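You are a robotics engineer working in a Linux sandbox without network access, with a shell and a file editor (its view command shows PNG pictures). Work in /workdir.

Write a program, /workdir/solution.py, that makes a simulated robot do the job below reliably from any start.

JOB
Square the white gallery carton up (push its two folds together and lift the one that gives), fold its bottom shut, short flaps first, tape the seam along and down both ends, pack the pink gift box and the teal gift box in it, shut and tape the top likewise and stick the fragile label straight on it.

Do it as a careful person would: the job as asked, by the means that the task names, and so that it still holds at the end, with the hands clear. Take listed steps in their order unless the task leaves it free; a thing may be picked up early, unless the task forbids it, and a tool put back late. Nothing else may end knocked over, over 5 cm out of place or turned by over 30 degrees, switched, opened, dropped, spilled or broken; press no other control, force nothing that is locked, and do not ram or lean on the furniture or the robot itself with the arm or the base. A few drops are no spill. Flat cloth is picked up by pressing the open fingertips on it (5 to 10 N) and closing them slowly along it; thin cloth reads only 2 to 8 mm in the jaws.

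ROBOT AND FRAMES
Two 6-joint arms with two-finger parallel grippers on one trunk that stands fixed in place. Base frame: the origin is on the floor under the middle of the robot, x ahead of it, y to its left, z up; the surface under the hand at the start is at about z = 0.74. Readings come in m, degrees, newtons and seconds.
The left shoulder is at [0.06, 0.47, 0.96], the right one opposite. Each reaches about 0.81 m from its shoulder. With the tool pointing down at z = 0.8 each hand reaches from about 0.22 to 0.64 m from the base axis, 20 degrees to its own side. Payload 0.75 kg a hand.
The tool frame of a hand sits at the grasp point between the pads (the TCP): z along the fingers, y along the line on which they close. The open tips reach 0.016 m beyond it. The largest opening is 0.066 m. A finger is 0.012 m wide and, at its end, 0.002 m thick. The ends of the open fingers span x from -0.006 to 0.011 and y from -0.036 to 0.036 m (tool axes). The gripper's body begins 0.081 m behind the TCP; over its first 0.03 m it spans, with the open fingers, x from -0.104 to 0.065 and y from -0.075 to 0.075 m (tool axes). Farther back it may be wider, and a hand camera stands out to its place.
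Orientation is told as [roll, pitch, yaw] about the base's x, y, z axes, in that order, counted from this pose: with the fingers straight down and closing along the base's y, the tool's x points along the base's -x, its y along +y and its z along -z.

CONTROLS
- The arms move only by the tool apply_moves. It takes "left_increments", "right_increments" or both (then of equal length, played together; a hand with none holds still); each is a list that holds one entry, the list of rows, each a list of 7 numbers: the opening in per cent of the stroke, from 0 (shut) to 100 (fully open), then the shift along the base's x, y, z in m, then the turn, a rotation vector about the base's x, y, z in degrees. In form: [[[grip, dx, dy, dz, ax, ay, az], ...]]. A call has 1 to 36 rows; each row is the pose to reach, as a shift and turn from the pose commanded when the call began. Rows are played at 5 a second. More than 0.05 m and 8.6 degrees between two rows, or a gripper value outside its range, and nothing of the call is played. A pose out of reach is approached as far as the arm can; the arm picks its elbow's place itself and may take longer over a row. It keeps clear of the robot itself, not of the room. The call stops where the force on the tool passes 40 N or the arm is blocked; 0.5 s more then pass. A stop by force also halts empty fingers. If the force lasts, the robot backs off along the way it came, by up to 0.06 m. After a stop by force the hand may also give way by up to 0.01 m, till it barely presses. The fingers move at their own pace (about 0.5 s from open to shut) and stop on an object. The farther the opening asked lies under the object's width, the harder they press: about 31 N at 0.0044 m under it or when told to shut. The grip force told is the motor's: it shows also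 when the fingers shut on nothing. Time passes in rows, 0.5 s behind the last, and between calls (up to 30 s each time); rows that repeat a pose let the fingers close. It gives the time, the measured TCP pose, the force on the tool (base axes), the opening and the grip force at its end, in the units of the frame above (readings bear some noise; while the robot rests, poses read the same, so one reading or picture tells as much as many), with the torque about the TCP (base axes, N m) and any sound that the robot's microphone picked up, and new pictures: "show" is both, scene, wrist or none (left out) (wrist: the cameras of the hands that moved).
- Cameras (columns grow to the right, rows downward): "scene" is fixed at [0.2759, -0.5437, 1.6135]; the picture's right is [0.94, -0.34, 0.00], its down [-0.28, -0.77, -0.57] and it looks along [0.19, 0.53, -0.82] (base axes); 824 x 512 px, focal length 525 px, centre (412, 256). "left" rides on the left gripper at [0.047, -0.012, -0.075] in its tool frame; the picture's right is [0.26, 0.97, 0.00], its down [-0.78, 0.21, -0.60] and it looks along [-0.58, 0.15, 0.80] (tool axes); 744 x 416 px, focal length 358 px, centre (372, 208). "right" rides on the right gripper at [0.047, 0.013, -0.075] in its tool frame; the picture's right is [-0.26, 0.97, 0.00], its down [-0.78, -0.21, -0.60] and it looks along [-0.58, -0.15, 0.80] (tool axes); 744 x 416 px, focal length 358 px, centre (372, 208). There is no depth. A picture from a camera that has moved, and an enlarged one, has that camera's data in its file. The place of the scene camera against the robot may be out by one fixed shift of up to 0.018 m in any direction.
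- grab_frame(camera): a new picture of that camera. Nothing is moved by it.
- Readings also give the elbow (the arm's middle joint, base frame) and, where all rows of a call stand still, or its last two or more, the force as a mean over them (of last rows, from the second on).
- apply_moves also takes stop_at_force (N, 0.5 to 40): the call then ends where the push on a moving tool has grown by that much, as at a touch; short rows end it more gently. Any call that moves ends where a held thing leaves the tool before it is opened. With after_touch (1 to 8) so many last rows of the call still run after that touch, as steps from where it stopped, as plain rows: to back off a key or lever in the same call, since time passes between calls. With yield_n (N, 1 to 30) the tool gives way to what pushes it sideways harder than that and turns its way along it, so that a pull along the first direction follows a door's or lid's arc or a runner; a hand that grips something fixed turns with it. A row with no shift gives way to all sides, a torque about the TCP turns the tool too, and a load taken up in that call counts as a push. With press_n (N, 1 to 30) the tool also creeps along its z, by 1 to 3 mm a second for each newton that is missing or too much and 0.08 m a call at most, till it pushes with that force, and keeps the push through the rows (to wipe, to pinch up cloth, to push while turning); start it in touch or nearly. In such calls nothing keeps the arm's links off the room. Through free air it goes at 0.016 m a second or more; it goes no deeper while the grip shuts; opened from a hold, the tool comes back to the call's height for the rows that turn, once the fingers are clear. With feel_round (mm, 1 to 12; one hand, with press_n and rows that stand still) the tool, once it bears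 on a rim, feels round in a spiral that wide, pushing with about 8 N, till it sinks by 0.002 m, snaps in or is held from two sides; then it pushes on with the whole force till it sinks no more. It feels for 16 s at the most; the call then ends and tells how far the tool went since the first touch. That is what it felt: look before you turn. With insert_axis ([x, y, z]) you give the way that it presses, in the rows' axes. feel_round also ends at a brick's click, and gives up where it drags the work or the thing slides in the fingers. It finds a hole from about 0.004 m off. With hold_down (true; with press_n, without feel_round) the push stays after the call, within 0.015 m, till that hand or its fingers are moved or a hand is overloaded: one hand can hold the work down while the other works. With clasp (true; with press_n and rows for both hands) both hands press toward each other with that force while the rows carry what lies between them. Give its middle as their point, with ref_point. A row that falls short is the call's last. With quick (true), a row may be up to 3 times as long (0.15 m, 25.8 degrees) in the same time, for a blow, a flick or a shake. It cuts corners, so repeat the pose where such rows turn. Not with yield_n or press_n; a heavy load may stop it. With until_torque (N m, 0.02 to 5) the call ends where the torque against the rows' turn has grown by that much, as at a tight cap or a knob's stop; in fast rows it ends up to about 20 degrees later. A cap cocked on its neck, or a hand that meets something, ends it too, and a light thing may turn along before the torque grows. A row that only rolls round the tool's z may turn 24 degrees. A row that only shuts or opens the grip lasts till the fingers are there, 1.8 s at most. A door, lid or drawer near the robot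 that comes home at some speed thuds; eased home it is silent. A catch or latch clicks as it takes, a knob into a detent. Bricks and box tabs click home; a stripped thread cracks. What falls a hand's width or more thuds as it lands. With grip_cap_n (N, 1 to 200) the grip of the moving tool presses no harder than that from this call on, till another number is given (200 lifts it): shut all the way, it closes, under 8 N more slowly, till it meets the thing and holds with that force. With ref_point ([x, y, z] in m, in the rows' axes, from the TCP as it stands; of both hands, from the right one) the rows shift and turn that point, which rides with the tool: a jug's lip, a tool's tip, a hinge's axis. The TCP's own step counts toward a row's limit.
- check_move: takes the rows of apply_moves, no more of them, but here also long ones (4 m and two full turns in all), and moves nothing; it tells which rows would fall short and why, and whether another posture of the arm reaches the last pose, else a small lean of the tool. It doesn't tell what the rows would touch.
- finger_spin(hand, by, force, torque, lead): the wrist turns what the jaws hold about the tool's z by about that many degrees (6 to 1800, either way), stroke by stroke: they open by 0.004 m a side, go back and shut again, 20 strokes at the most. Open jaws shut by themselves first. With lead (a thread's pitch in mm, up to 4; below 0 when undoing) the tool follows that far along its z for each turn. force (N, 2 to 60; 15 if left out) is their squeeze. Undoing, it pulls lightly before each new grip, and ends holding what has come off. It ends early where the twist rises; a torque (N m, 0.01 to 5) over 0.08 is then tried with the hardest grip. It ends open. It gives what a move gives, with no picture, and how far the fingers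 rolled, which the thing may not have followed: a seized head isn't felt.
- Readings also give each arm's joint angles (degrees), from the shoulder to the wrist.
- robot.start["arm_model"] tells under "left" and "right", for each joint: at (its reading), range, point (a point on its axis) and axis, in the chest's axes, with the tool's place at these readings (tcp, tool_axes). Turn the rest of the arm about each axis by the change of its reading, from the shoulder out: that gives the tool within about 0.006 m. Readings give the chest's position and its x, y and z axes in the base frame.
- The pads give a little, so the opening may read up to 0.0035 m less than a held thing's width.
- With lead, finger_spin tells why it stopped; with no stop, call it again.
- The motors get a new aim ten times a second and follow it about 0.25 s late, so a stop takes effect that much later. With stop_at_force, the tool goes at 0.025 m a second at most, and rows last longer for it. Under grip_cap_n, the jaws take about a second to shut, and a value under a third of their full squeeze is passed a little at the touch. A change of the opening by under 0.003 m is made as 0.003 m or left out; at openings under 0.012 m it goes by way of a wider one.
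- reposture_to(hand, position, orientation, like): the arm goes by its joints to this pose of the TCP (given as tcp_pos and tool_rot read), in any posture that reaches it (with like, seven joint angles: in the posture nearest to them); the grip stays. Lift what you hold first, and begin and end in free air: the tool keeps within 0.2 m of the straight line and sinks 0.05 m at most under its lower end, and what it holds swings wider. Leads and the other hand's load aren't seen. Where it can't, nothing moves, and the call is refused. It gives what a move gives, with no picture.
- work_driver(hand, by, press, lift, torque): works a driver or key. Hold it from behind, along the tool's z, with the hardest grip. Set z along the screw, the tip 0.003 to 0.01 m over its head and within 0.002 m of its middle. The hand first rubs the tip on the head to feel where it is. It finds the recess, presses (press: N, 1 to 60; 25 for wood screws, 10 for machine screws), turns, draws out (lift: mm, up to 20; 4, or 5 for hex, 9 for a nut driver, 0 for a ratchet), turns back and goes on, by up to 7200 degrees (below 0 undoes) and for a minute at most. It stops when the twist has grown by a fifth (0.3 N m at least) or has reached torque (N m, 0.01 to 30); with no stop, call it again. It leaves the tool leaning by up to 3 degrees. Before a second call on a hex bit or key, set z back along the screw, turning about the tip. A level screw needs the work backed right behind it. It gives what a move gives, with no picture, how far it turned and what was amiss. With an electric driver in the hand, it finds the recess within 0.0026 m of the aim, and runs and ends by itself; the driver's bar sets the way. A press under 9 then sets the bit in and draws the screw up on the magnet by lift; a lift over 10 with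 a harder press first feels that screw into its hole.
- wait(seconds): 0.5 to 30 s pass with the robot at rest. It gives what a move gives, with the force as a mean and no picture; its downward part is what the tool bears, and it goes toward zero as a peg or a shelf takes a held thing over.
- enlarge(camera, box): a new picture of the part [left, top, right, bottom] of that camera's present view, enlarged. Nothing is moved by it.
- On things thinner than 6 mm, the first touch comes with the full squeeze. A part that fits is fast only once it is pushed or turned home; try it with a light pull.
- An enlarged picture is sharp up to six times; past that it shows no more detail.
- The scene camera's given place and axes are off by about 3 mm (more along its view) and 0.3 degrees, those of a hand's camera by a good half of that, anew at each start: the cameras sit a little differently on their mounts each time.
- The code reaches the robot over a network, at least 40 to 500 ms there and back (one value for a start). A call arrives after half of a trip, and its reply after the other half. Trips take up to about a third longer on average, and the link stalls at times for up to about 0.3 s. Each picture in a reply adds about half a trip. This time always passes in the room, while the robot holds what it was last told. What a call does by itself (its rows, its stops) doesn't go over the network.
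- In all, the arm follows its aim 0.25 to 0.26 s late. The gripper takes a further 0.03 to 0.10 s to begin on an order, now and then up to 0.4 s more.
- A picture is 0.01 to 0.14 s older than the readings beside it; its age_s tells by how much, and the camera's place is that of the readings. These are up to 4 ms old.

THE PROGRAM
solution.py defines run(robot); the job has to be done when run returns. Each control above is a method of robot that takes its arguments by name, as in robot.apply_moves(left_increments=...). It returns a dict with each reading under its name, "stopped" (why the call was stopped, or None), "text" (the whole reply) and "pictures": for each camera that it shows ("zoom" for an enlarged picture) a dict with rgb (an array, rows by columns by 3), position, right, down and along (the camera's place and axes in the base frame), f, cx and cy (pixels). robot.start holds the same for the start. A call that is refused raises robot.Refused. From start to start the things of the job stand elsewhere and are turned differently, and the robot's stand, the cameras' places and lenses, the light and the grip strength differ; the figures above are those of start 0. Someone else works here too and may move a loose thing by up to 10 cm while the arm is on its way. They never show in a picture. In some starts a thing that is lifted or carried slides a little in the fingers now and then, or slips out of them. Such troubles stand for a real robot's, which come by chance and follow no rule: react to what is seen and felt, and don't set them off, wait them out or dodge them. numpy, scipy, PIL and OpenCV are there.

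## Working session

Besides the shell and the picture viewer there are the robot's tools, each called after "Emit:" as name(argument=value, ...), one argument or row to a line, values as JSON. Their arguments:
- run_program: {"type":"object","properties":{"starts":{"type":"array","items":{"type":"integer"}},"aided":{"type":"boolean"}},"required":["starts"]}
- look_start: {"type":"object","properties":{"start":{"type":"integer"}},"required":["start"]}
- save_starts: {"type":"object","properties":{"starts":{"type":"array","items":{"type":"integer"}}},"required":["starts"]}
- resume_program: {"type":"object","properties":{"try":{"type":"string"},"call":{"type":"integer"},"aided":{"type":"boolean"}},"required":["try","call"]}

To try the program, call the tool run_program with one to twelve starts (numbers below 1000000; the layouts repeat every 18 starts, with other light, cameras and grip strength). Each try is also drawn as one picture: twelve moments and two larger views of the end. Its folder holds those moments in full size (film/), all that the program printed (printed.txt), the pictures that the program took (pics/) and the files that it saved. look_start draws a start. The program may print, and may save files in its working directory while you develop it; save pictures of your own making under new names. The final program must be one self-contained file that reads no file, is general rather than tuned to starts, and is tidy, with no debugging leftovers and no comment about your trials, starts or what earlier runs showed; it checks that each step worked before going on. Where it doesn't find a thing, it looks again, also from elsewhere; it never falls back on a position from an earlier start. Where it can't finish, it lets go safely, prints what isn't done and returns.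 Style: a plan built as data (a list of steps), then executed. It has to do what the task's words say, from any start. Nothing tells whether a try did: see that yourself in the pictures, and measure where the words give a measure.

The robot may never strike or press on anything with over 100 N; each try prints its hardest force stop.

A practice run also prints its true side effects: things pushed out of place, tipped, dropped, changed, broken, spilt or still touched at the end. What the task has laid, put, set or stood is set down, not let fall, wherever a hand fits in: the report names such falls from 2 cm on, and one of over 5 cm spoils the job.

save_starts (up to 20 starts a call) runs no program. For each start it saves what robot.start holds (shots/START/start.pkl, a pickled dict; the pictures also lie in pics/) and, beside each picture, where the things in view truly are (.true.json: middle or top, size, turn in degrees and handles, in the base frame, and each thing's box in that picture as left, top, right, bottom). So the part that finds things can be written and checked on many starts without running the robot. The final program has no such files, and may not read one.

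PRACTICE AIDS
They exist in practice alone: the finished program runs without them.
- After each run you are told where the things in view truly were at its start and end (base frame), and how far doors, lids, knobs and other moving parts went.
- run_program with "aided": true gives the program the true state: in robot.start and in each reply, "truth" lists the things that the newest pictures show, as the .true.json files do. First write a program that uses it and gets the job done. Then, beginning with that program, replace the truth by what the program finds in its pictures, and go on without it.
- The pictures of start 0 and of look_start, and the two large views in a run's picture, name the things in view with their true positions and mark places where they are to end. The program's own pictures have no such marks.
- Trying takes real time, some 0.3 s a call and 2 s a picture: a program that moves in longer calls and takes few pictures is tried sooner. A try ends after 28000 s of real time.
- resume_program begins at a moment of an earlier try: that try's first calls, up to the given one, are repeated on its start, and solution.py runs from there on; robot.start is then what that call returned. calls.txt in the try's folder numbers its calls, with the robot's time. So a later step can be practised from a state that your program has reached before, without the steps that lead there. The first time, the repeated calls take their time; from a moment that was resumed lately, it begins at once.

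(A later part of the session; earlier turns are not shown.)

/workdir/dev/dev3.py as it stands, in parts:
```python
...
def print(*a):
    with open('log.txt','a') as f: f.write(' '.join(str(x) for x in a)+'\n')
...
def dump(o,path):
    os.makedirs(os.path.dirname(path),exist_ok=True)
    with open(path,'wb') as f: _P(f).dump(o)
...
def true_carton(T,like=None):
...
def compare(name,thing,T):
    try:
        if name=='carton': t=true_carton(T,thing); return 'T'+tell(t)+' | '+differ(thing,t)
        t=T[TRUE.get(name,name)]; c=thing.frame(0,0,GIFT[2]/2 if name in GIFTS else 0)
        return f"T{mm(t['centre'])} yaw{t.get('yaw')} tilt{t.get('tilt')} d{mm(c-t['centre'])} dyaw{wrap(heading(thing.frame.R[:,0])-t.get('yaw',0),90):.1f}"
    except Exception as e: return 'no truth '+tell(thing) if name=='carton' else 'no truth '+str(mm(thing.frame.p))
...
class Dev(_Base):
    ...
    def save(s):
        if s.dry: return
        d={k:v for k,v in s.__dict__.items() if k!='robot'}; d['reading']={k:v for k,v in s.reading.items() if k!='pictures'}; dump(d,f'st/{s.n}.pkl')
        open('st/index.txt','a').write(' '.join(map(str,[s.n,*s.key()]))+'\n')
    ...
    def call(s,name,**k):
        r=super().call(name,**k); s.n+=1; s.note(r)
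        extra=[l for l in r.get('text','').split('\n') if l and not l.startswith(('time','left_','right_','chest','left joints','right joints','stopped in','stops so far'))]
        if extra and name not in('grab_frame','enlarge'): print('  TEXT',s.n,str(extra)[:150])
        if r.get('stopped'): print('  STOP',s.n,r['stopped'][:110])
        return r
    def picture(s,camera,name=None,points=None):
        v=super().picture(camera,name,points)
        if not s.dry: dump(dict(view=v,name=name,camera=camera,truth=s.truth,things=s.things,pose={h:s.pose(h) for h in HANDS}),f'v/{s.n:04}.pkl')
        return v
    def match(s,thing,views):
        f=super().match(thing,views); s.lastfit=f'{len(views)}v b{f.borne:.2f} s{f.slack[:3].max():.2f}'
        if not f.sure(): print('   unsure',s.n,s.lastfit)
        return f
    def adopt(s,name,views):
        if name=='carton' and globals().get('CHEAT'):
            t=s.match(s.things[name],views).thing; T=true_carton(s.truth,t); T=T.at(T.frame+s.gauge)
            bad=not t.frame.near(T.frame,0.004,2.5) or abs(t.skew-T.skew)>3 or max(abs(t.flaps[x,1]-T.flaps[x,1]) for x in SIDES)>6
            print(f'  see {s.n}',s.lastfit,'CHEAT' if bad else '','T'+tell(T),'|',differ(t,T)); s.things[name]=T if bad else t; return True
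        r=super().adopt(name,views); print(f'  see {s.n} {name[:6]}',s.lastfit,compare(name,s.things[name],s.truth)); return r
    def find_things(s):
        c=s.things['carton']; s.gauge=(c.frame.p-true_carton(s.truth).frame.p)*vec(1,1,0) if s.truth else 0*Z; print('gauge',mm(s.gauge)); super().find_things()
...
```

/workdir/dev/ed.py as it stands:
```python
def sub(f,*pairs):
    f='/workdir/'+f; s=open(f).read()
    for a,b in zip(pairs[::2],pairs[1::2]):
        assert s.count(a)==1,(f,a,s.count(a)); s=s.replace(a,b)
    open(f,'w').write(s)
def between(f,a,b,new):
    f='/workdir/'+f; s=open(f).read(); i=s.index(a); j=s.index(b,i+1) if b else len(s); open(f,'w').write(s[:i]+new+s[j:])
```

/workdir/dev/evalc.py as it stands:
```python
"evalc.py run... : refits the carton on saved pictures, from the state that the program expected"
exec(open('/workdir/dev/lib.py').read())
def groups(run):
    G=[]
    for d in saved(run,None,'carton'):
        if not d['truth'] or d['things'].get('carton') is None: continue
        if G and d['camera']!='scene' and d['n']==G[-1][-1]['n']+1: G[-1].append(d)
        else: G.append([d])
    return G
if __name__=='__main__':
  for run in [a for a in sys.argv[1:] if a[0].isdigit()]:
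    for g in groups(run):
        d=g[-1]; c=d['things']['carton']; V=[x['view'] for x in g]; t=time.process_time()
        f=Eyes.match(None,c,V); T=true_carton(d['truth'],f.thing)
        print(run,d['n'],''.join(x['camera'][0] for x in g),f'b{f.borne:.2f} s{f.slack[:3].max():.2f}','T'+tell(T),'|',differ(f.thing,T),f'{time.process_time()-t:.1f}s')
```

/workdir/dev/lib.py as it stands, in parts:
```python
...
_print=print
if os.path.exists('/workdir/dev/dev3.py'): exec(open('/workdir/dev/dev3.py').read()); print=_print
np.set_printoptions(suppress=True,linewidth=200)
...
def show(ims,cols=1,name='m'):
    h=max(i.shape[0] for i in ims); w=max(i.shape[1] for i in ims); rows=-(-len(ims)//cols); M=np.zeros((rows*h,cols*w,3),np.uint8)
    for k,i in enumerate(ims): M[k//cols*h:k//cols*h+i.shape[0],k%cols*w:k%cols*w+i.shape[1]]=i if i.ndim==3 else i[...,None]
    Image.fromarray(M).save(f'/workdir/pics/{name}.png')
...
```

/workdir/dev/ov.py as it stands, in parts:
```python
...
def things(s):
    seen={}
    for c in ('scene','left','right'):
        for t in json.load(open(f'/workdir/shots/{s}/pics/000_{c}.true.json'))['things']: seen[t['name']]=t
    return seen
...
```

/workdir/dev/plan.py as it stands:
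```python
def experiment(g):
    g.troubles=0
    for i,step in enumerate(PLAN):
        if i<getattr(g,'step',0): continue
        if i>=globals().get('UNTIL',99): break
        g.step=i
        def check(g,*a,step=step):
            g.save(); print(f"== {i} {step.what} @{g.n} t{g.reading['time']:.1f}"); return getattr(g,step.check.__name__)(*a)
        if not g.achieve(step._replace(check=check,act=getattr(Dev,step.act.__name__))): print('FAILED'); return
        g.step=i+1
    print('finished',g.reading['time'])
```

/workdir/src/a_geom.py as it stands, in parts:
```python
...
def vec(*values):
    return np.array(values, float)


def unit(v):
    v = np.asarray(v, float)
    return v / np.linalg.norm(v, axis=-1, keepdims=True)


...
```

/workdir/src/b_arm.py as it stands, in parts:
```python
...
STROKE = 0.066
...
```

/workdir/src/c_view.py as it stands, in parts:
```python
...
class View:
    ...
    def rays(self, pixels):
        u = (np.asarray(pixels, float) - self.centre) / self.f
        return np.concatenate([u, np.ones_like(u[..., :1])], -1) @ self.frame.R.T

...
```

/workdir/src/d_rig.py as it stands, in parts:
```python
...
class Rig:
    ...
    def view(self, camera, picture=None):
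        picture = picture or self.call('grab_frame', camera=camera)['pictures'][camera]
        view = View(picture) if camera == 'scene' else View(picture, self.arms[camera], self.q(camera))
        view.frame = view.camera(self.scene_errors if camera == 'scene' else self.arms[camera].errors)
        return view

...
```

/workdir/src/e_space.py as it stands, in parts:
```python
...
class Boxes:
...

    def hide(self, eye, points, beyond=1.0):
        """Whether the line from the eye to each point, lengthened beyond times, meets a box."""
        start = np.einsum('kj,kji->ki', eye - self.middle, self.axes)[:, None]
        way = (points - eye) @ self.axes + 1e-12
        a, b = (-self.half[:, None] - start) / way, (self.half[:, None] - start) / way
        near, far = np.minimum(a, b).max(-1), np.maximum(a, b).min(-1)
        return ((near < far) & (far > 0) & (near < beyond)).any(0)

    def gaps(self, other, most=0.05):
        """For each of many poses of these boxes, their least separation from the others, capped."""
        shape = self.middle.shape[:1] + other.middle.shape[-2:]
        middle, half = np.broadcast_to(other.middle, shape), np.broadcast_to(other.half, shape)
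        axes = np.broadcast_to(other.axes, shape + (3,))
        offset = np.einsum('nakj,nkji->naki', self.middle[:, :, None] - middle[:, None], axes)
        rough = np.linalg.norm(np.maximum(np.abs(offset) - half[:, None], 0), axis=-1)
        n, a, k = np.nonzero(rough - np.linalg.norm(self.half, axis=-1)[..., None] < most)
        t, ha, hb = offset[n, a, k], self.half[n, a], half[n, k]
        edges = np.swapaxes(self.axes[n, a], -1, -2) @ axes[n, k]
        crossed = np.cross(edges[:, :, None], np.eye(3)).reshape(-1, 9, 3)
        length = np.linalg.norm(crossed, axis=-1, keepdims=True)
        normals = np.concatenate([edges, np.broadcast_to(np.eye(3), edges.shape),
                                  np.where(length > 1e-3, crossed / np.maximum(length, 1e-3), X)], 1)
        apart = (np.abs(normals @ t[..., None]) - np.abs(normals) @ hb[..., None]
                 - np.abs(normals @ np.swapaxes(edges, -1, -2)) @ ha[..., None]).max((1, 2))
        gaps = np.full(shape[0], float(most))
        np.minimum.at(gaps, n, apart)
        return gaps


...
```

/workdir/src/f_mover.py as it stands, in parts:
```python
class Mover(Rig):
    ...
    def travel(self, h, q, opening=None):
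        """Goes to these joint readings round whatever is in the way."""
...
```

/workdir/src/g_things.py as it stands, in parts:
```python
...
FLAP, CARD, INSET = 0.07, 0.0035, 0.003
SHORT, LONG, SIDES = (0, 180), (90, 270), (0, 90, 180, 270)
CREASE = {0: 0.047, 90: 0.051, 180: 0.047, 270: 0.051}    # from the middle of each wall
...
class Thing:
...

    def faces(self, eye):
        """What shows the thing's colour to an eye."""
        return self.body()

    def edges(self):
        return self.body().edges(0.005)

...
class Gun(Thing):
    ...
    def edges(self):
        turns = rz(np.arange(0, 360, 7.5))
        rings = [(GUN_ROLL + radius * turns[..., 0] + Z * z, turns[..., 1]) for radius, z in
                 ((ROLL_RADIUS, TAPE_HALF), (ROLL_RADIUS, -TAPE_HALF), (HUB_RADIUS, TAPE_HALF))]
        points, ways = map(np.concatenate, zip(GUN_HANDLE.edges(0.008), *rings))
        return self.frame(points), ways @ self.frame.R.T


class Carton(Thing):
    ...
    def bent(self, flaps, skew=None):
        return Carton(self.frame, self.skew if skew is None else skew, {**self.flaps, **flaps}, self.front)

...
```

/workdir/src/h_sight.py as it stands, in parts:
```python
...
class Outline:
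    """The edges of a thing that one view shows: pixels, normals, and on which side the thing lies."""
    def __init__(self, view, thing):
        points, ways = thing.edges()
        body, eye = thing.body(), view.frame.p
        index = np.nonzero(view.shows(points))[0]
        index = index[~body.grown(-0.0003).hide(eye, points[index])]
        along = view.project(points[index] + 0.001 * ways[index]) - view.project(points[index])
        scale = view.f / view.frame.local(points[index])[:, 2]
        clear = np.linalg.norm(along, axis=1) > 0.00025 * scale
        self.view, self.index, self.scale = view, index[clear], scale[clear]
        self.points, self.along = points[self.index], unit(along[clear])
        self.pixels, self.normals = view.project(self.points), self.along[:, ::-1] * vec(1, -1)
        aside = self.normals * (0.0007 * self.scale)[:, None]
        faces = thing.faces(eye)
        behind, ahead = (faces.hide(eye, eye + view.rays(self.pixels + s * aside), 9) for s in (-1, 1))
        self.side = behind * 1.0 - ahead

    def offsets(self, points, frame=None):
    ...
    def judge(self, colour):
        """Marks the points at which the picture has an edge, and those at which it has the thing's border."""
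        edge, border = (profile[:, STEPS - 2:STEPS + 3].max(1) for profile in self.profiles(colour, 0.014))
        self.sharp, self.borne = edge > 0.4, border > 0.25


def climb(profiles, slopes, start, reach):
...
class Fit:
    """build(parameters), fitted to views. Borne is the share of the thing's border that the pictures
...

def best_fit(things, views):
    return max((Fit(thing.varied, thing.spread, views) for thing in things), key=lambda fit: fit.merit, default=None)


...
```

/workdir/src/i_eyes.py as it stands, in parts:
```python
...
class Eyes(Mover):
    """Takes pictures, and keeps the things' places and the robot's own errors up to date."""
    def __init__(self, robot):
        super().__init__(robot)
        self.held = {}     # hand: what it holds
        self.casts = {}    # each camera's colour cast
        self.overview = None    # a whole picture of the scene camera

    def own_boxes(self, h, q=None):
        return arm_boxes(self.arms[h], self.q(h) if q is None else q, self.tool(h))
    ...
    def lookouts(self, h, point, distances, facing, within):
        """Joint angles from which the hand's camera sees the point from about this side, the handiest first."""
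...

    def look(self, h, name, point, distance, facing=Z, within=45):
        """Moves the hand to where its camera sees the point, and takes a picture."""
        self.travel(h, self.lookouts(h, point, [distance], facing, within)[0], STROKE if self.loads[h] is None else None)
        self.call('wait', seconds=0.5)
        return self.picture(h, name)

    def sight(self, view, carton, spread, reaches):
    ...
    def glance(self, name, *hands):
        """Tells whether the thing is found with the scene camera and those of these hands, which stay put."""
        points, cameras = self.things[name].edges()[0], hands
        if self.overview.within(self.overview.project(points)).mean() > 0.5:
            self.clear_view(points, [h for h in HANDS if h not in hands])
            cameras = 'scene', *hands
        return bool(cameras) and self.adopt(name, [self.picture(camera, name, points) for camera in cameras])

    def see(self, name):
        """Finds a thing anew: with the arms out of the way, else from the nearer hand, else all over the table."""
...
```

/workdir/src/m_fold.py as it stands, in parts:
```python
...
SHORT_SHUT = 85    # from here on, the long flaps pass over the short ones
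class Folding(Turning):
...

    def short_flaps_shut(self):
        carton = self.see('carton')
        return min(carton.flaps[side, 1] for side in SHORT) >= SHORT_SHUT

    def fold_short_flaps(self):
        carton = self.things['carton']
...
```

View /workdir/pics/m.png

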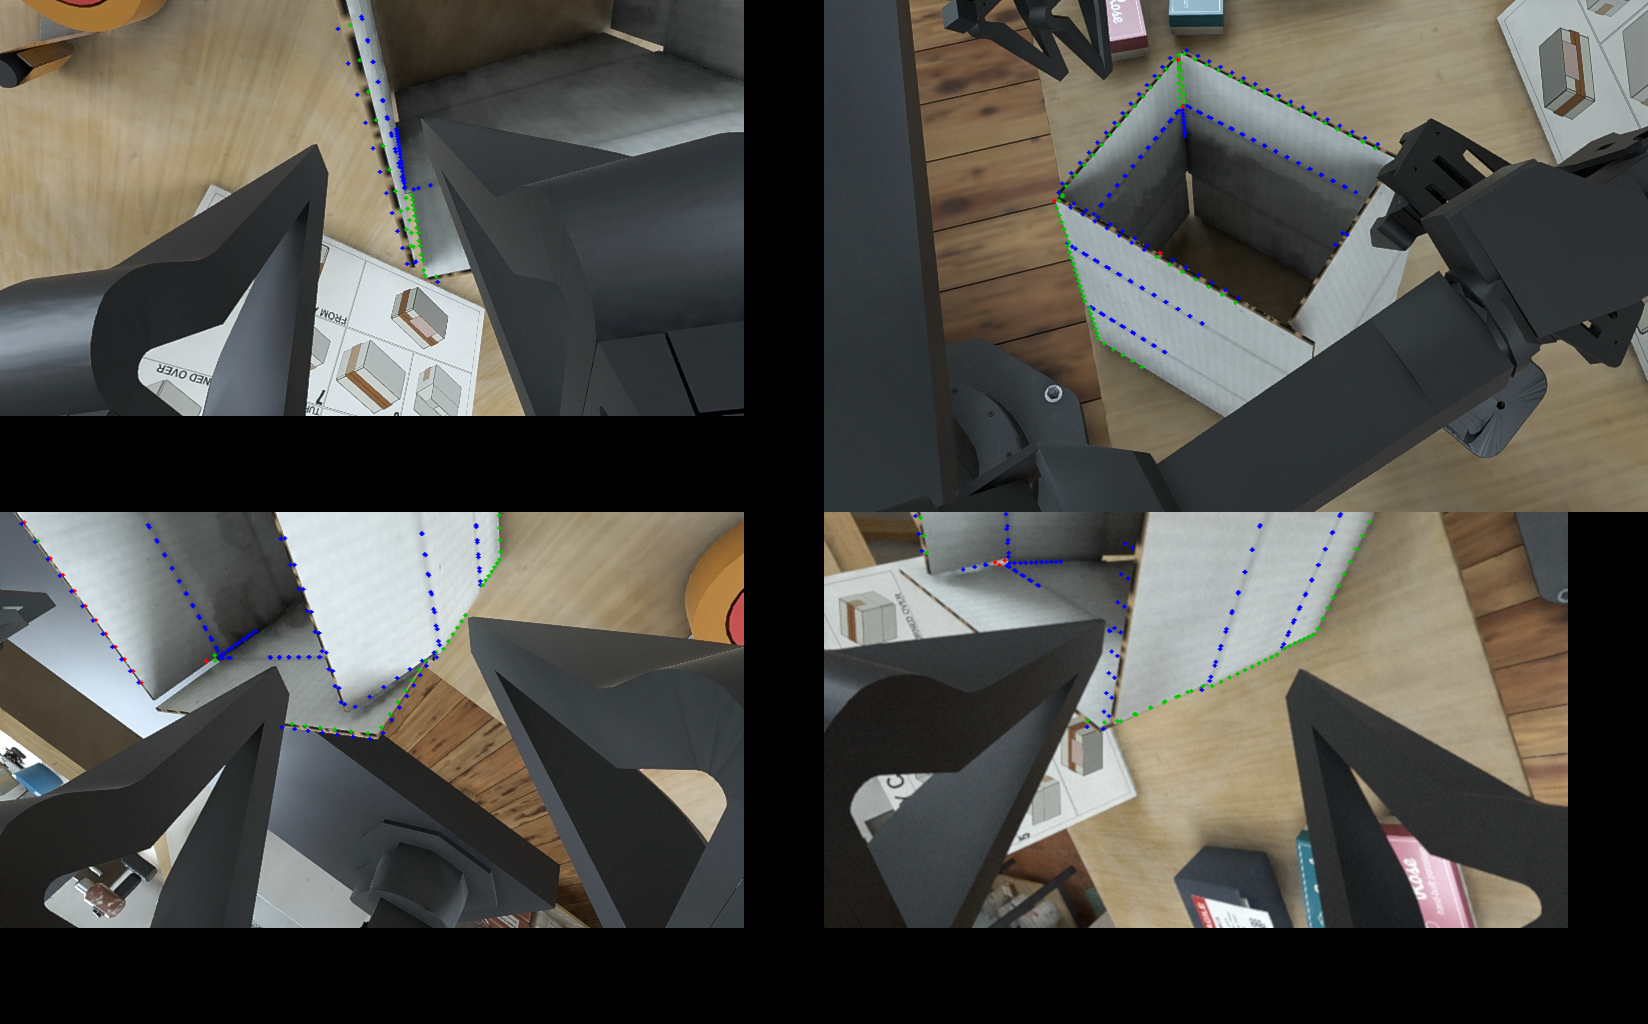

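```bash
cd /workdir; cat > /tmp/e.py <<'EOF'
exec(open('dev/ed.py').read())
sub('src/h_sight.py','''        self.sharp, self.borne = edge > 0.4, border > 0.25
''','''        self.sharp, self.borne = edge > 0.4, border > 0.25
        return (edge - 0.35).sum() + (border - 0.25 * np.abs(self.side)).sum()
''','''"""Marks the points at which the picture has an edge, and those at which it has the thing's border."""''',
'''"""Marks the points at which the picture has an edge, and those at which it has the thing's border.
        Gives the evidence for the outline as a whole."""''',
'''def best_fit(things, views):''','''def evidence(thing, views):
    return sum(outline.judge(thing.colour) for outline in (Outline(view, thing) for view in views) if len(outline.index))


def best_fit(things, views):''')
sub('src/i_eyes.py','''    def look(self, h, name, point, distance, facing=Z, within=45):
        """Moves the hand to where its camera sees the point, and takes a picture."""
        self.travel(h, self.lookouts(h, point, [distance], facing, within)[0], STROKE if self.loads[h] is None else None)
        self.call('wait', seconds=0.5)
        return self.picture(h, name)
''','''    def point_camera(self, h, point, distance, facing=Z, within=45):
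        self.travel(h, self.lookouts(h, point, [distance], facing, within)[0], STROKE if self.loads[h] is None else None)
        self.call('wait', seconds=0.5)

    def look(self, h, name, *where):
        self.point_camera(h, *where)
        return self.picture(h, name)
''','''        return bool(cameras) and self.adopt(name, [self.picture(camera, name, points) for camera in cameras])
''','''        self.views = [self.picture(camera, name, points) for camera in cameras]
        return bool(cameras) and self.adopt(name, self.views)
''','''        self.overview = None    # a whole picture of the scene camera
''','''        self.overview = None    # a whole picture of the scene camera
        self.views = []         # those of the last glance
''')
sub('src/m_fold.py','''        carton = self.see('carton')
        return min(carton.flaps[side, 1] for side in SHORT) >= SHORT_SHUT
''','''        if self.least_fold(SHORT) < 50:
            return False
        frame = self.things['carton'].frame
        self.point_camera('left', frame(0, 0, CREASE[0]), 0.26, frame.R @ unit(Z + X), 20)
        return self.least_fold(SHORT, 'left') >= SHORT_SHUT
''','''        carton = self.see('carton')
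        return min(carton.flaps[side, 1] for side in LONG) > 36
''','''        return self.least_fold(LONG) > 36
''','''    def short_flaps_shut(self):''','''    def least_fold(self, sides, *hands):
        """Measures these upper flaps, whatever their angles, and gives the smaller one."""
        if not self.glance('carton', *hands):
            self.see('carton')
            self.glance('carton', *hands)
        carton = self.things['carton']
        for side in sides:
            angles = range(-6, 112 if side in SHORT else 91, 3)
            carton = max((carton.bent({(side, 1): angle}) for angle in angles), key=lambda c: evidence(c, self.views))
        self.things['carton'] = Fit(carton.varied, carton.spread, self.views, (0.005, 0.003)).thing
        return min(self.things['carton'].flaps[side, 1] for side in sides)

    def short_flaps_shut(self):''')
sub('src/n_tape.py','''        carton = self.see('carton')
        if min(carton.flaps[side, 1] for side in LONG) < 80:
            return False
''','''        if self.least_fold(LONG) < 80:
            return False
        carton = self.things['carton']
''')
sub('dev/dev3.py','''    def find_things(s):''','''    def least_fold(s,sides,*hands):
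        r=super().least_fold(sides,*hands); print(f'  fold {s.n}',compare('carton',s.things['carton'],s.truth)); return r
    def find_things(s):''',
'''        if not s.dry: dump(dict(view''','''        if not s.dry: dump(dict(view''',
'''d={k:v for k,v in s.__dict__.items() if k!='robot'}''','''d={k:v for k,v in s.__dict__.items() if k not in('robot','views')}''')
EOF
python3 /tmp/e.py; dev/mk dev/plan.py UNTIL=7
```

```text
built
```

Emit:
resume_program(
  try="088_start6",
  call=165,
  aided=true,
)

```text
start 6: the program ran to its end; ended at 515 s after 55 calls; force stops 0; side effects: pk carton back bottom is still touched; pk carton front bottom is still touched; pk gun is still touched; picture: runs/089_start6/film.png
truly, at the start (base frame, m): white gallery carton middle [0.47, -0.02, 0.742], turned -90.0 degrees; pink gift box middle [0.379, 0.22, 0.757], turned -93.0 degrees; white gallery carton inside top [0.425, -0.02, 0.813], turned -90.0 degrees; teal gift box middle [0.473, 0.229, 0.757], turned -105.0 degrees; fragile label middle [0.585, 0.26, 0.815], turned -93.0 degrees; white gallery carton front bottom flap middle [0.384, -0.02, 0.742], turned to 0.0 degrees (shut 90.0, open 0.0); white gallery carton left bottom flap middle [0.388, 0.01, 0.748], turned to 0.0 degrees (shut 90.0, open 0.0); white gallery carton back bottom flap middle [0.384, -0.16, 0.751], turned to 0.0 degrees (shut 90.0, open 0.0); label feeder middle [0.611, 0.259, 0.777], turned -93.0 degrees; white gallery carton right bottom flap middle [0.388, -0.19, 0.744], turned to -0.0 degrees (shut 90.0, open 0.0); white gallery carton left wall middle [0.47, 0.01, 0.748], turned to 2.0 degrees (shut 90.0, open 0.0); white gallery carton back wall middle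 [0.47, -0.16, 0.751], turned to 178.0 degrees (shut 90.0, open 0.0); white gallery carton right wall middle [0.47, -0.19, 0.744], turned to 2.0 degrees (shut 90.0, open 0.0); white gallery carton left top flap middle [0.552, 0.01, 0.748], turned to 0.0 degrees (shut 90.0, open 0.0); white gallery carton front top flap middle [0.556, -0.02, 0.742], turned to 0.0 degrees (shut 90.0, open 0.0); white gallery carton back top flap middle [0.556, -0.16, 0.751], turned to 0.0 degrees (shut 90.0, open 0.0)
truly, at the end (base frame, m): white gallery carton middle [0.477, -0.099, 0.861], turned 133.0 degrees; pink gift box middle [0.379, 0.22, 0.757], turned -93.0 degrees; white gallery carton inside top [0.425, -0.148, 0.906], turned 133.0 degrees; teal gift box middle [0.473, 0.229, 0.757], turned -105.0 degrees; fragile label middle [0.585, 0.26, 0.815], turned -93.0 degrees; white gallery carton right bottom flap middle [0.377, -0.099, 0.907], turned to 92.0 degrees (shut 90.0, open 0.0); red tape gun middle [0.244, -0.516, 1.07], turned 166.0 degrees; white gallery carton right wall middle [0.353, -0.073, 0.861], turned to 88.4 degrees (shut 90.0, open 0.0); white gallery carton front bottom flap middle [0.451, -0.123, 0.912], turned to 90.5 degrees (shut 90.0, open 0.0); white gallery carton back bottom flap middle [0.396, -0.17, 0.912], turned to 90.4 degrees (shut 90.0, open 0.0); white gallery carton back wall middle [0.37, -0.195, 0.861], turned to 91.6 degrees (shut 90.0, open 0.0); white gallery carton left bottom flap middle [0.47, -0.194, 0.906], turned to 94.3 degrees (shut 90.0, open 0.0); white gallery carton back top flap middle [0.371, -0.195, 0.775], turned to 0.9 degrees (shut 90.0, open 0.0); white gallery carton left wall middle [0.493, -0.221, 0.861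], turned to 88.4 degrees (shut 90.0, open 0.0); white gallery carton left top flap middle [0.493, -0.221, 0.779], turned to -0.0 degrees (shut 90.0, open 0.0)
truly, parts that move: white gallery carton front bottom flap turns from 90 (shut) to 0 (open) degrees: 0 at the start, -1.5 to 90.5 on the way, 90.5 at the end; white gallery carton left bottom flap turns from 90 (shut) to 0 (open) degrees: 0 at the start, 0 to 156.2 on the way, 94.3 at the end; white gallery carton back bottom flap turns from 90 (shut) to 0 (open) degrees: 0 at the start, -1.5 to 90.4 on the way, 90.4 at the end; white gallery carton right bottom flap turns from 90 (shut) to 0 (open) degrees: -0 at the start, -0 to 155.6 on the way, 92 at the end; white gallery carton left wall turns from 90 (shut) to 0 (open) degrees: 2 at the start, 2 to 89.4 on the way, 88.4 at the end; white gallery carton back wall turns from 90 (shut) to 0 (open) degrees: 178 at the start, 90.6 to 178 on the way, 91.6 at the end; white gallery carton right wall turns from 90 (shut) to 0 (open) degrees: 2 at the start, 2 to 89.4 on the way, 88.4 at the end; white gallery carton left top flap turns from 90 (shut) to 0 (open) degrees: 0 at the start, 0 to 0 on the way, -0 at the end
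```

```bash
cd /workdir; dev/log
```

```text
#### 089_start6
resumed (np.float64(0.0004), -88, '/workdir/runs/088_start6/st/164.pkl')
== 4 fold the short flaps of the bottom @165 t383.6
  see 165 carton 1v b0.82 s0.07 T[ 419 -152  861] psi134 up1.00 sk-1 [92,-2,94,-2] [0,1,0,1] | d[1 1 0] r[0 0 0] sk0 [6,-1,-3,1] [0,0,0,0]
  fold 165 T[ 419 -152  861] psi134 up1.00 sk-1 [92,-2,94,-2] [0,1,0,1] | d[1 0 0] r[0 0 0] sk0 [7,1,-29,0] [0,0,0,0]
  see 169 carton 2v b0.80 s0.05 T[ 419 -152  861] psi133 up1.00 sk-1 [92,-2,94,-2] [0,1,0,1] | d[0 0 0] r[0 0 0] sk0 [2,1,-30,0] [0,0,1,0]
  fold 169 T[ 419 -152  861] psi133 up1.00 sk-1 [92,-2,94,-2] [0,1,0,1] | d[0 0 0] r[0 0 0] sk0 [4,1,1,0] [0,0,0,0]
== 5 fold the long flaps of the bottom @168 t393.3
  see 170 carton 1v b0.82 s0.07 T[ 419 -152  861] psi133 up1.00 sk-1 [92,-2,94,-2] [0,1,0,1] | d[1 1 1] r[0 1 0] sk0 [8,-1,-3,2] [0,1,0,0]
  fold 170 T[ 419 -152  861] psi133 up1.00 sk-1 [92,-2,94,-2] [0,1,0,1] | d[1 1 1] r[0 1 0] sk0 [8,-1,-3,2] [0,1,0,0]
   172 r folding_a_long_flap ['right', (90, 20)]
   174 l folding_a_long_flap ['left', (180, 55)]
  see 177 carton 3v b0.79 s0.07 T[ 419 -152  861] psi133 up1.00 sk-1 [92,-2,94,-2] [0,1,0,1] | d[1 0 0] r[0 0 0] sk0 [5,0,-4,0] [0,0,1,0]
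== 5 fold the long flaps of the bottom @188 t447.8
   unsure 188 1v b0.69 s0.08
  see 188 carton 1v b0.69 s0.08 T[ 422 -148  861] psi133 up1.00 sk-2 [92,46,94,46] [0,2,0,-1] | d[-3 -4  0] r[0 0 0] sk1 [6,0,-3,0] [0,-1,1,2]
   unsure 189 1v b0.69 s0.08
  see 189 carton 1v b0.69 s0.08 T[ 422 -148  861] psi133 up1.00 sk-2 [92,46,94,46] [0,2,0,-1] | d[-3 -4  0] r[0 0 0] sk1 [6,0,-3,0] [0,-1,1,2]
  see 192 carton 1v b0.80 s0.18 T[ 422 -148  861] psi133 up1.00 sk-2 [92,46,94,46] [0,2,0,-1] | d[-1  0  0] r[0 0 0] sk0 [7,2,6,1] [0,-1,1,2]
   unsure 194 1v b0.69 s0.08
  see 194 carton 1v b0.69 s0.08 T[ 422 -148  861] psi133 up1.00 sk-2 [92,46,94,46] [0,2,0,-1] | d[-1  0  0] r[0 0 0] sk0 [7,2,6,1] [0,-1,1,2]
  fold 194 T[ 422 -148  861] psi133 up1.00 sk-2 [92,46,94,46] [0,2,0,-1] | d[0 0 1] r[1 0 0] sk0 [7,5,-2,0] [0,0,1,2]
== 6 tape the bottom @194 t460.1
  see 195 carton 1v b0.70 s0.08 T[ 422 -148  861] psi133 up1.00 sk-2 [92,46,94,46] [0,2,0,-1] | d[0 1 0] r[0 0 0] sk0 [9,3,-2,1] [0,0,1,2]
  fold 195 T[ 422 -148  861] psi133 up1.00 sk-2 [92,46,94,46] [0,2,0,-1] | d[0 0 0] r[0 0 0] sk0 [8,4,-3,0] [0,0,1,2]
   196 r taking_the_gun [7, 19]
  see 197 gun 1v b0.80 s0.15 T[ 503 -453  769] yaw10.0 tilt0 d[1 0 0] dyaw-0.1
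   210 l holding_the_flaps [0, 45]
  see 212 carton 2v b0.74 s0.06 T[ 422 -148  861] psi133 up1.00 sk-2 [92,46,94,46] [0,2,0,-1] | d[0 0 0] r[0 0 0] sk1 [9,1,1,1] [0,1,1,2]
   unsure 219 2v b0.64 s0.07
  see 219 carton 2v b0.64 s0.07 T[ 423 -147  861] psi133 up1.00 sk-2 [92,90,94,90] [0,1,0,0] | d[-1 -1  0] r[0 0 0] sk1 [9,0,1,0] [0,2,1,1]
tape the bottom: the long flaps are not held down
   at 219 []
halted
end call 219 real 170 cpu 36
```

```bash
cd /workdir; cat > dev/ovl.py <<'EOF'
"ovl.py run n [n...] : fit overlays (green borne, red not, blue inner edges; T first uses the truth)"
exec(open('/workdir/dev/evalc.py').read().replace('__main__','x'))
G=groups(sys.argv[1]); ims=[]
for g in G:
    if str(g[-1]['n']) in sys.argv[2:]:
        V=[x['view'] for x in g]; f=Eyes.match(None,g[-1]['things']['carton'],V)
        if 'T' in sys.argv: f.outlines=[Outline(v,true_carton(g[-1]['truth'],f.thing)) for v in V]; [o.judge('white') for o in f.outlines]
        for o in f.outlines:
            im=o.view.rgb.copy()
            for u,s,b in zip(o.pixels,o.side,o.borne): cv2.circle(im,tuple(int(round(x*8)) for x in u),12,((0,200,0) if b else (255,0,0)) if s else (0,0,255),-1,cv2.LINE_AA,3)
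            ims.append(im)
show(ims,2)
EOF
python3 dev/ovl.py 089 169 195 219
```

```text
(no output)
```

View /workdir/pics/m.png

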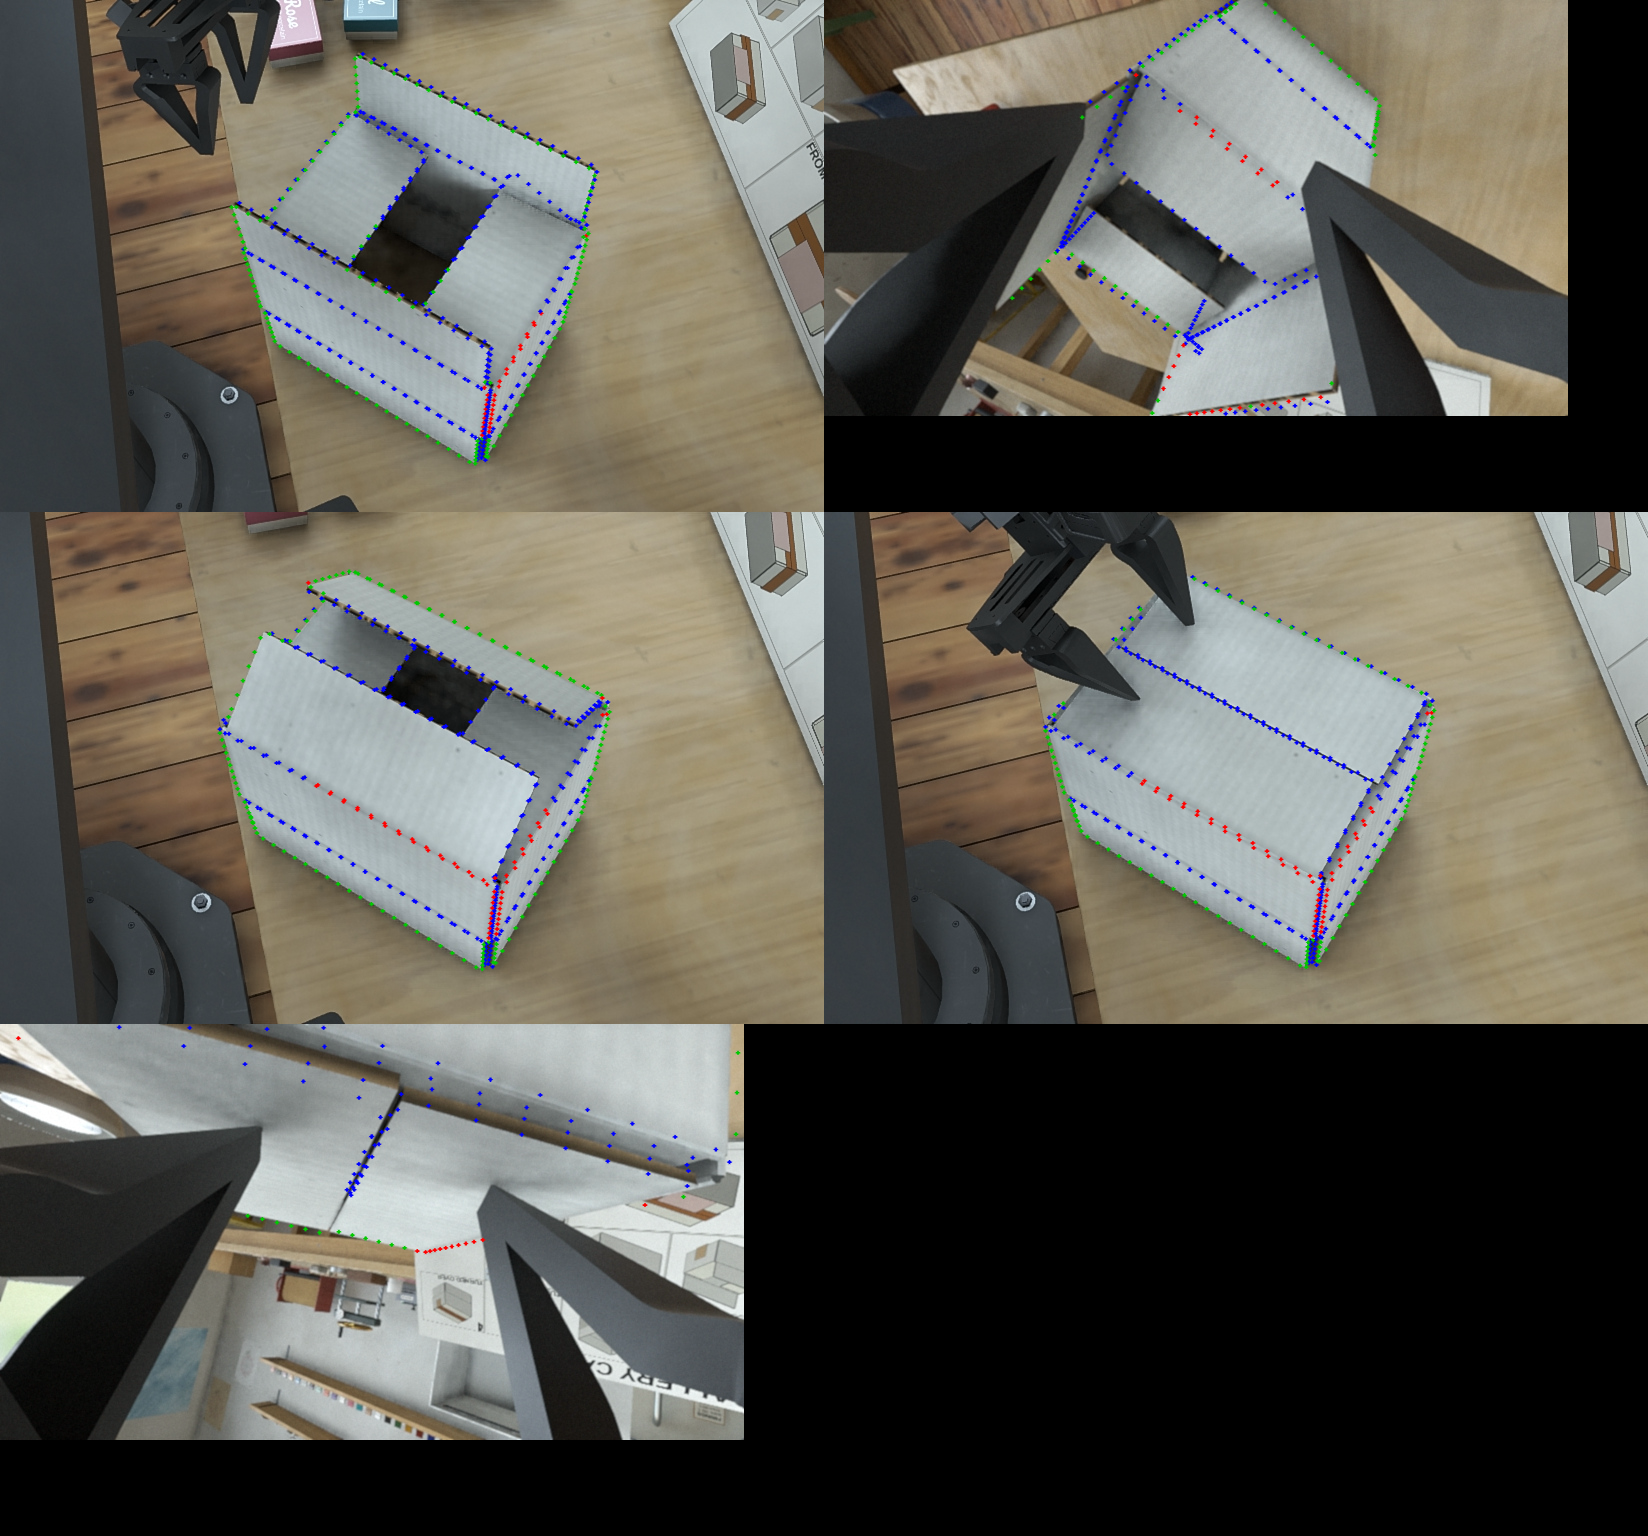

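```bash
cd /workdir; cat > /tmp/e.py <<'EOF'
exec(open('dev/ed.py').read())
between('src/e_space.py','    def hide(self, eye, points, beyond=1.0):','    def gaps(','''    def entries(self, eye, points):
        """For each box, line from the eye to a point, and axis: how far along the line
        it comes between the box's faces; infinite where it misses the box."""
        start = np.einsum('kj,kji->ki', eye - self.middle, self.axes)[:, None]
        way = (points - eye) @ self.axes + 1e-12
        a, b = (-self.half[:, None] - start) / way, (self.half[:, None] - start) / way
        near, far = np.minimum(a, b), np.maximum(a, b).min(-1, keepdims=True)
        return np.where((near.max(-1, keepdims=True) < far) & (far > 0), near, np.inf)

    def hide(self, eye, points, beyond=1.0):
        """Whether the line from the eye to each point, lengthened beyond times, meets a box."""
        return (self.entries(eye, points).max(-1) < beyond).any(0)

''')
between('src/g_things.py','''    def faces(self, eye):
        """What shows''','    def edges(self):','''    def coloured_toward(self, eye, points):
        """Whether the eye, looking toward each point, sees the thing's colour."""
        return self.body().hide(eye, points, 9)

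''')
between('src/g_things.py','''    def faces(self, eye):
        """The cut''','    def edges(self):','''    def coloured_toward(self, eye, points):
        """The cut edges of the flaps are brown."""
        body = self.body()
        entries = body.entries(eye, points)
        box = entries.max(-1).argmin(0)
        entry = entries[box, np.arange(len(points))]
        hit = eye + (points - eye) * np.minimum(entry.max(-1, keepdims=True), 9)
        outer = ((hit - body.middle[box]) * body.axes[box, :, 2]).sum(1) > 0.004 - FLAP / 2
        cut = (box % 3 > 0) & (entry.argmax(-1) > 0) & outer
        return np.isfinite(entry[:, 0]) & (box < 12) & ~cut

''')
sub('src/h_sight.py','''        aside = self.normals * (0.0007 * self.scale)[:, None]
        faces = thing.faces(eye)
        behind, ahead = (faces.hide(eye, eye + view.rays(self.pixels + s * aside), 9) for s in (-1, 1))
        self.side = behind * 1.0 - ahead
''','''        beside = self.pixels + np.multiply.outer(vec(-0.002, -0.0005, 0.0005, 0.002), self.normals * self.scale[:, None])
        coloured = thing.coloured_toward(eye, eye + view.rays(beside.reshape(-1, 2))).reshape(4, -1)
        self.side = np.trunc(vec(1, 1, -1, -1) @ coloured / 2)
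''')
EOF
python3 /tmp/e.py; python3 dev/evalc.py 084 089;python3 dev/evalc.py 085 | tail -6
```

```text
084 75 s b1.00 s0.07 T[456 -90 747] psi83 up0.00 sk-88 [0,0,0,0] [0,0,0,0] | d[0 0 0] r[0 0 0] sk1 [0,0,0,0] [0,0,0,0] 0.6s
084 80 srl b0.98 s0.03 T[456 -90 746] psi83 up0.00 sk-88 [0,0,0,0] [0,0,0,0] | d[ 0  0 -1] r[0 0 0] sk-0 [0,0,0,0] [0,0,0,0] 1.1s
084 100 s b0.99 s0.07 T[463 -78 772] psi84 up0.00 sk-67 [0,0,1,-1] [0,0,0,0] | d[0 0 0] r[0 0 0] sk-0 [0,0,-1,1] [0,0,0,0] 0.9s
084 105 slr b0.97 s0.04 T[464 -78 772] psi84 up0.00 sk-67 [0,0,1,-1] [0,0,0,0] | d[0 0 0] r[0 0 0] sk0 [1,0,-1,0] [1,0,0,0] 0.9s
084 118 s b0.96 s0.06 T[477  -1 814] psi87 up0.00 sk-1 [0,0,1,-1] [0,0,0,0] | d[0 0 0] r[0 0 0] sk-0 [0,0,-1,1] [0,0,0,0] 0.9s
084 119 s b0.96 s0.06 T[477  -1 814] psi87 up0.00 sk-1 [0,0,1,-1] [0,0,0,0] | d[0 0 0] r[0 0 0] sk-0 [0,0,-1,1] [1,0,0,0] 0.9s
084 122 sr b0.94 s0.06 T[477  -1 814] psi87 up0.00 sk-1 [0,0,1,-1] [0,0,0,0] | d[0 0 0] r[0 0 0] sk-0 [0,0,-1,1] [1,0,0,0] 0.9s
089 165 s b0.99 s0.07 T[ 419 -152  861] psi134 up1.00 sk-1 [92,-2,94,-2] [0,1,0,1] | d[1 0 0] r[0 0 0] sk0 [8,1,-4,0] [0,0,0,0] 0.9s
089 169 sl b0.97 s0.05 T[ 419 -152  861] psi133 up1.00 sk-1 [92,-2,94,-2] [0,1,0,1] | d[0 0 0] r[0 0 0] sk0 [1,1,-30,0] [0,0,1,0] 1.0s
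089 170 s b0.98 s0.07 T[ 419 -152  861] psi133 up1.00 sk-1 [92,-2,94,-2] [0,1,0,1] | d[1 1 1] r[0 1 0] sk0 [9,-1,-3,2] [0,1,0,0] 0.9s
089 177 srl b0.95 s0.07 T[ 419 -152  861] psi133 up1.00 sk-1 [92,-2,94,-2] [0,1,0,1] | d[1 0 0] r[0 0 0] sk0 [8,0,-4,0] [0,0,1,0] 1.0s
089 188 s b0.98 s0.08 T[ 422 -148  861] psi133 up1.00 sk-2 [92,46,94,46] [0,2,0,-1] | d[0 0 1] r[ 0 -1  0] sk0 [9,6,0,0] [0,-1,1,2] 0.8s
089 189 s b0.99 s0.08 T[ 422 -148  861] psi133 up1.00 sk-2 [92,46,94,46] [0,2,0,-1] | d[0 0 1] r[ 0 -1  0] sk0 [9,7,-1,0] [0,-1,1,2] 0.9s
089 192 r b0.90 s0.18 T[ 422 -148  861] psi133 up1.00 sk-2 [92,46,94,46] [0,2,0,-1] | d[-2  0  1] r[ 0 -1  0] sk-0 [8,0,-4,1] [0,-1,1,2] 0.7s
089 194 s b0.99 s0.08 T[ 422 -148  861] psi133 up1.00 sk-2 [92,46,94,46] [0,2,0,-1] | d[0 0 1] r[ 0 -1  0] sk0 [9,6,-1,0] [0,0,1,2] 0.9s
089 195 s b0.99 s0.08 T[ 422 -148  861] psi133 up1.00 sk-2 [92,46,94,46] [0,2,0,-1] | d[0 0 1] r[0 0 0] sk0 [8,5,-1,0] [0,0,1,2] 0.8s
089 212 sl b0.97 s0.06 T[ 422 -148  861] psi133 up1.00 sk-2 [92,46,94,46] [0,2,0,-1] | d[0 0 0] r[0 0 0] sk1 [8,1,1,1] [0,1,1,2] 1.0s
089 219 sl b0.96 s0.07 T[ 423 -147  861] psi133 up1.00 sk-2 [92,90,94,90] [0,1,0,0] | d[0 0 0] r[0 0 0] sk0 [11,-5,-2,1] [0,1,1,1] 0.6s
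085 132 s b1.00 s0.07 T[ 421 -153  861] psi-47 up1.00 sk-2 [0,0,1,-1] [0,0,0,0] | d[0 0 0] r[0 0 0] sk0 [0,0,1,1] [0,0,0,0] 0.7s
085 133 s b1.00 s0.07 T[ 421 -153  861] psi133 up1.00 sk-2 [1,-1,0,0] [0,0,0,0] | d[0 0 0] r[0 0 0] sk0 [1,1,0,0] [0,0,0,0] 1.0s
085 136 sr b1.00 s0.27 T[ 421 -153  861] psi133 up1.00 sk-2 [1,-1,0,0] [0,0,0,0] | d[0 1 0] r[0 0 0] sk0 [3,1,0,0] [0,0,0,0] 0.8s
085 146 s b1.00 s0.07 T[ 418 -153  861] psi133 up1.00 sk-1 [1,-1,21,0] [0,1,0,1] | d[1 1 0] r[0 0 0] sk0 [1,1,0,0] [0,-1,0,0] 0.9s
085 151 srl b0.94 s0.06 T[ 419 -153  861] psi133 up1.00 sk-1 [1,-1,21,0] [0,1,0,1] | d[1 1 0] r[0 0 0] sk1 [1,-1,1,1] [0,-1,0,0] 1.1s
085 165 s b0.99 s0.07 T[ 423 -153  861] psi132 up1.00 sk-2 [99,-1,65,-2] [0,0,0,0] | d[1 0 0] r[0 0 0] sk0 [-3,1,18,0] [0,0,0,0] 1.0s
```

```bash
cd /workdir; cat > /tmp/e.py <<'EOF'
exec(open('dev/ed.py').read())
sub('src/m_fold.py','''        if self.least_fold(SHORT) < 50:
            return False
        frame = self.things['carton'].frame
''','''        frame = self.see('carton').frame
        if (self.end, 0) not in self.overbend:
            return False
''')
EOF
python3 /tmp/e.py; dev/mk dev/plan.py UNTIL=10
```

```text
built
```

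Emit:
resume_program(
  try="089_start6",
  call=194,
  aided=true,
)

```text
start 6: the program ran to its end; ended at 702 s after 96 calls; force stops 0; side effects: pk carton back bottom is still touched; pk carton front bottom is still touched; pk gun is still touched; picture: runs/090_start6/film.png
truly, at the start (base frame, m): white gallery carton middle [0.47, -0.02, 0.742], turned -90.0 degrees; pink gift box middle [0.379, 0.22, 0.757], turned -93.0 degrees; white gallery carton inside top [0.425, -0.02, 0.813], turned -90.0 degrees; teal gift box middle [0.473, 0.229, 0.757], turned -105.0 degrees; fragile label middle [0.585, 0.26, 0.815], turned -93.0 degrees; white gallery carton front bottom flap middle [0.384, -0.02, 0.742], turned to 0.0 degrees (shut 90.0, open 0.0); white gallery carton left bottom flap middle [0.388, 0.01, 0.748], turned to 0.0 degrees (shut 90.0, open 0.0); white gallery carton back bottom flap middle [0.384, -0.16, 0.751], turned to 0.0 degrees (shut 90.0, open 0.0); label feeder middle [0.611, 0.259, 0.777], turned -93.0 degrees; white gallery carton right bottom flap middle [0.388, -0.19, 0.744], turned to -0.0 degrees (shut 90.0, open 0.0); white gallery carton left wall middle [0.47, 0.01, 0.748], turned to 2.0 degrees (shut 90.0, open 0.0); white gallery carton back wall middle [0.47, -0.16, 0.751], turned to 178.0 degrees (shut 90.0, open 0.0); white gallery carton right wall middle [0.47, -0.19, 0.744], turned to 2.0 degrees (shut 90.0, open 0.0); white gallery carton left top flap middle [0.552, 0.01, 0.748], turned to 0.0 degrees (shut 90.0, open 0.0); white gallery carton front top flap middle [0.556, -0.02, 0.742], turned to 0.0 degrees (shut 90.0, open 0.0); white gallery carton back top flap middle [0.556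, -0.16, 0.751], turned to 0.0 degrees (shut 90.0, open 0.0)
truly, at the end (base frame, m): white gallery carton middle [0.617, -0.128, 0.861], turned 99.0 degrees; white gallery carton inside top [0.546, -0.139, 0.906], turned 99.0 degrees; teal gift box middle [0.473, 0.229, 0.757], turned -105.0 degrees; white gallery carton right bottom flap middle [0.534, -0.071, 0.907], turned to 92.0 degrees (shut 90.0, open 0.0); white gallery carton right wall middle [0.529, -0.035, 0.861], turned to 87.3 degrees (shut 90.0, open 0.0); red tape gun middle [0.547, -0.17, 1.065], turned 129.0 degrees; white gallery carton back bottom flap middle [0.51, -0.139, 0.912], turned to 90.4 degrees (shut 90.0, open 0.0); white gallery carton front bottom flap middle [0.582, -0.133, 0.912], turned to 90.5 degrees (shut 90.0, open 0.0); white gallery carton back wall middle [0.474, -0.144, 0.861], turned to 92.7 degrees (shut 90.0, open 0.0); white gallery carton right top flap middle [0.53, -0.035, 0.779], turned to 0.0 degrees (shut 90.0, open 0.0); white gallery carton left bottom flap middle [0.558, -0.201, 0.906], turned to 94.3 degrees (shut 90.0, open 0.0); white gallery carton back top flap middle [0.474, -0.144, 0.775], turned to 0.3 degrees (shut 90.0, open 0.0); white gallery carton left wall middle [0.562, -0.237, 0.861], turned to 87.3 degrees (shut 90.0, open 0.0); white gallery carton left top flap middle [0.562, -0.237, 0.779], turned to -0.0 degrees (shut 90.0, open 0.0); carton leaflet middle [0.84, -0.116, 0.873], turned -96.0 degrees; label feeder middle [0.611, 0.259, 0.777], turned -93.0 degrees
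truly, parts that move: white gallery carton front bottom flap turns from 90 (shut) to 0 (open) degrees: 0 at the start, -1.5 to 90.9 on the way, 90.5 at the end; white gallery carton left bottom flap turns from 90 (shut) to 0 (open) degrees: 0 at the start, 0 to 102.7 on the way, 94.3 at the end; white gallery carton back bottom flap turns from 90 (shut) to 0 (open) degrees: 0 at the start, -1.5 to 90.4 on the way, 90.4 at the end; white gallery carton right bottom flap turns from 90 (shut) to 0 (open) degrees: -0 at the start, -0 to 95.2 on the way, 92 at the end; white gallery carton left wall turns from 90 (shut) to 0 (open) degrees: 2 at the start, 2 to 89.2 on the way, 87.3 at the end; white gallery carton back wall turns from 90 (shut) to 0 (open) degrees: 178 at the start, 90.8 to 178 on the way, 92.7 at the end; white gallery carton right wall turns from 90 (shut) to 0 (open) degrees: 2 at the start, 2 to 89.2 on the way, 87.3 at the end; white gallery carton left top flap turns from 90 (shut) to 0 (open) degrees: 0 at the start, 0 to 0 on the way, -0 at the end
```

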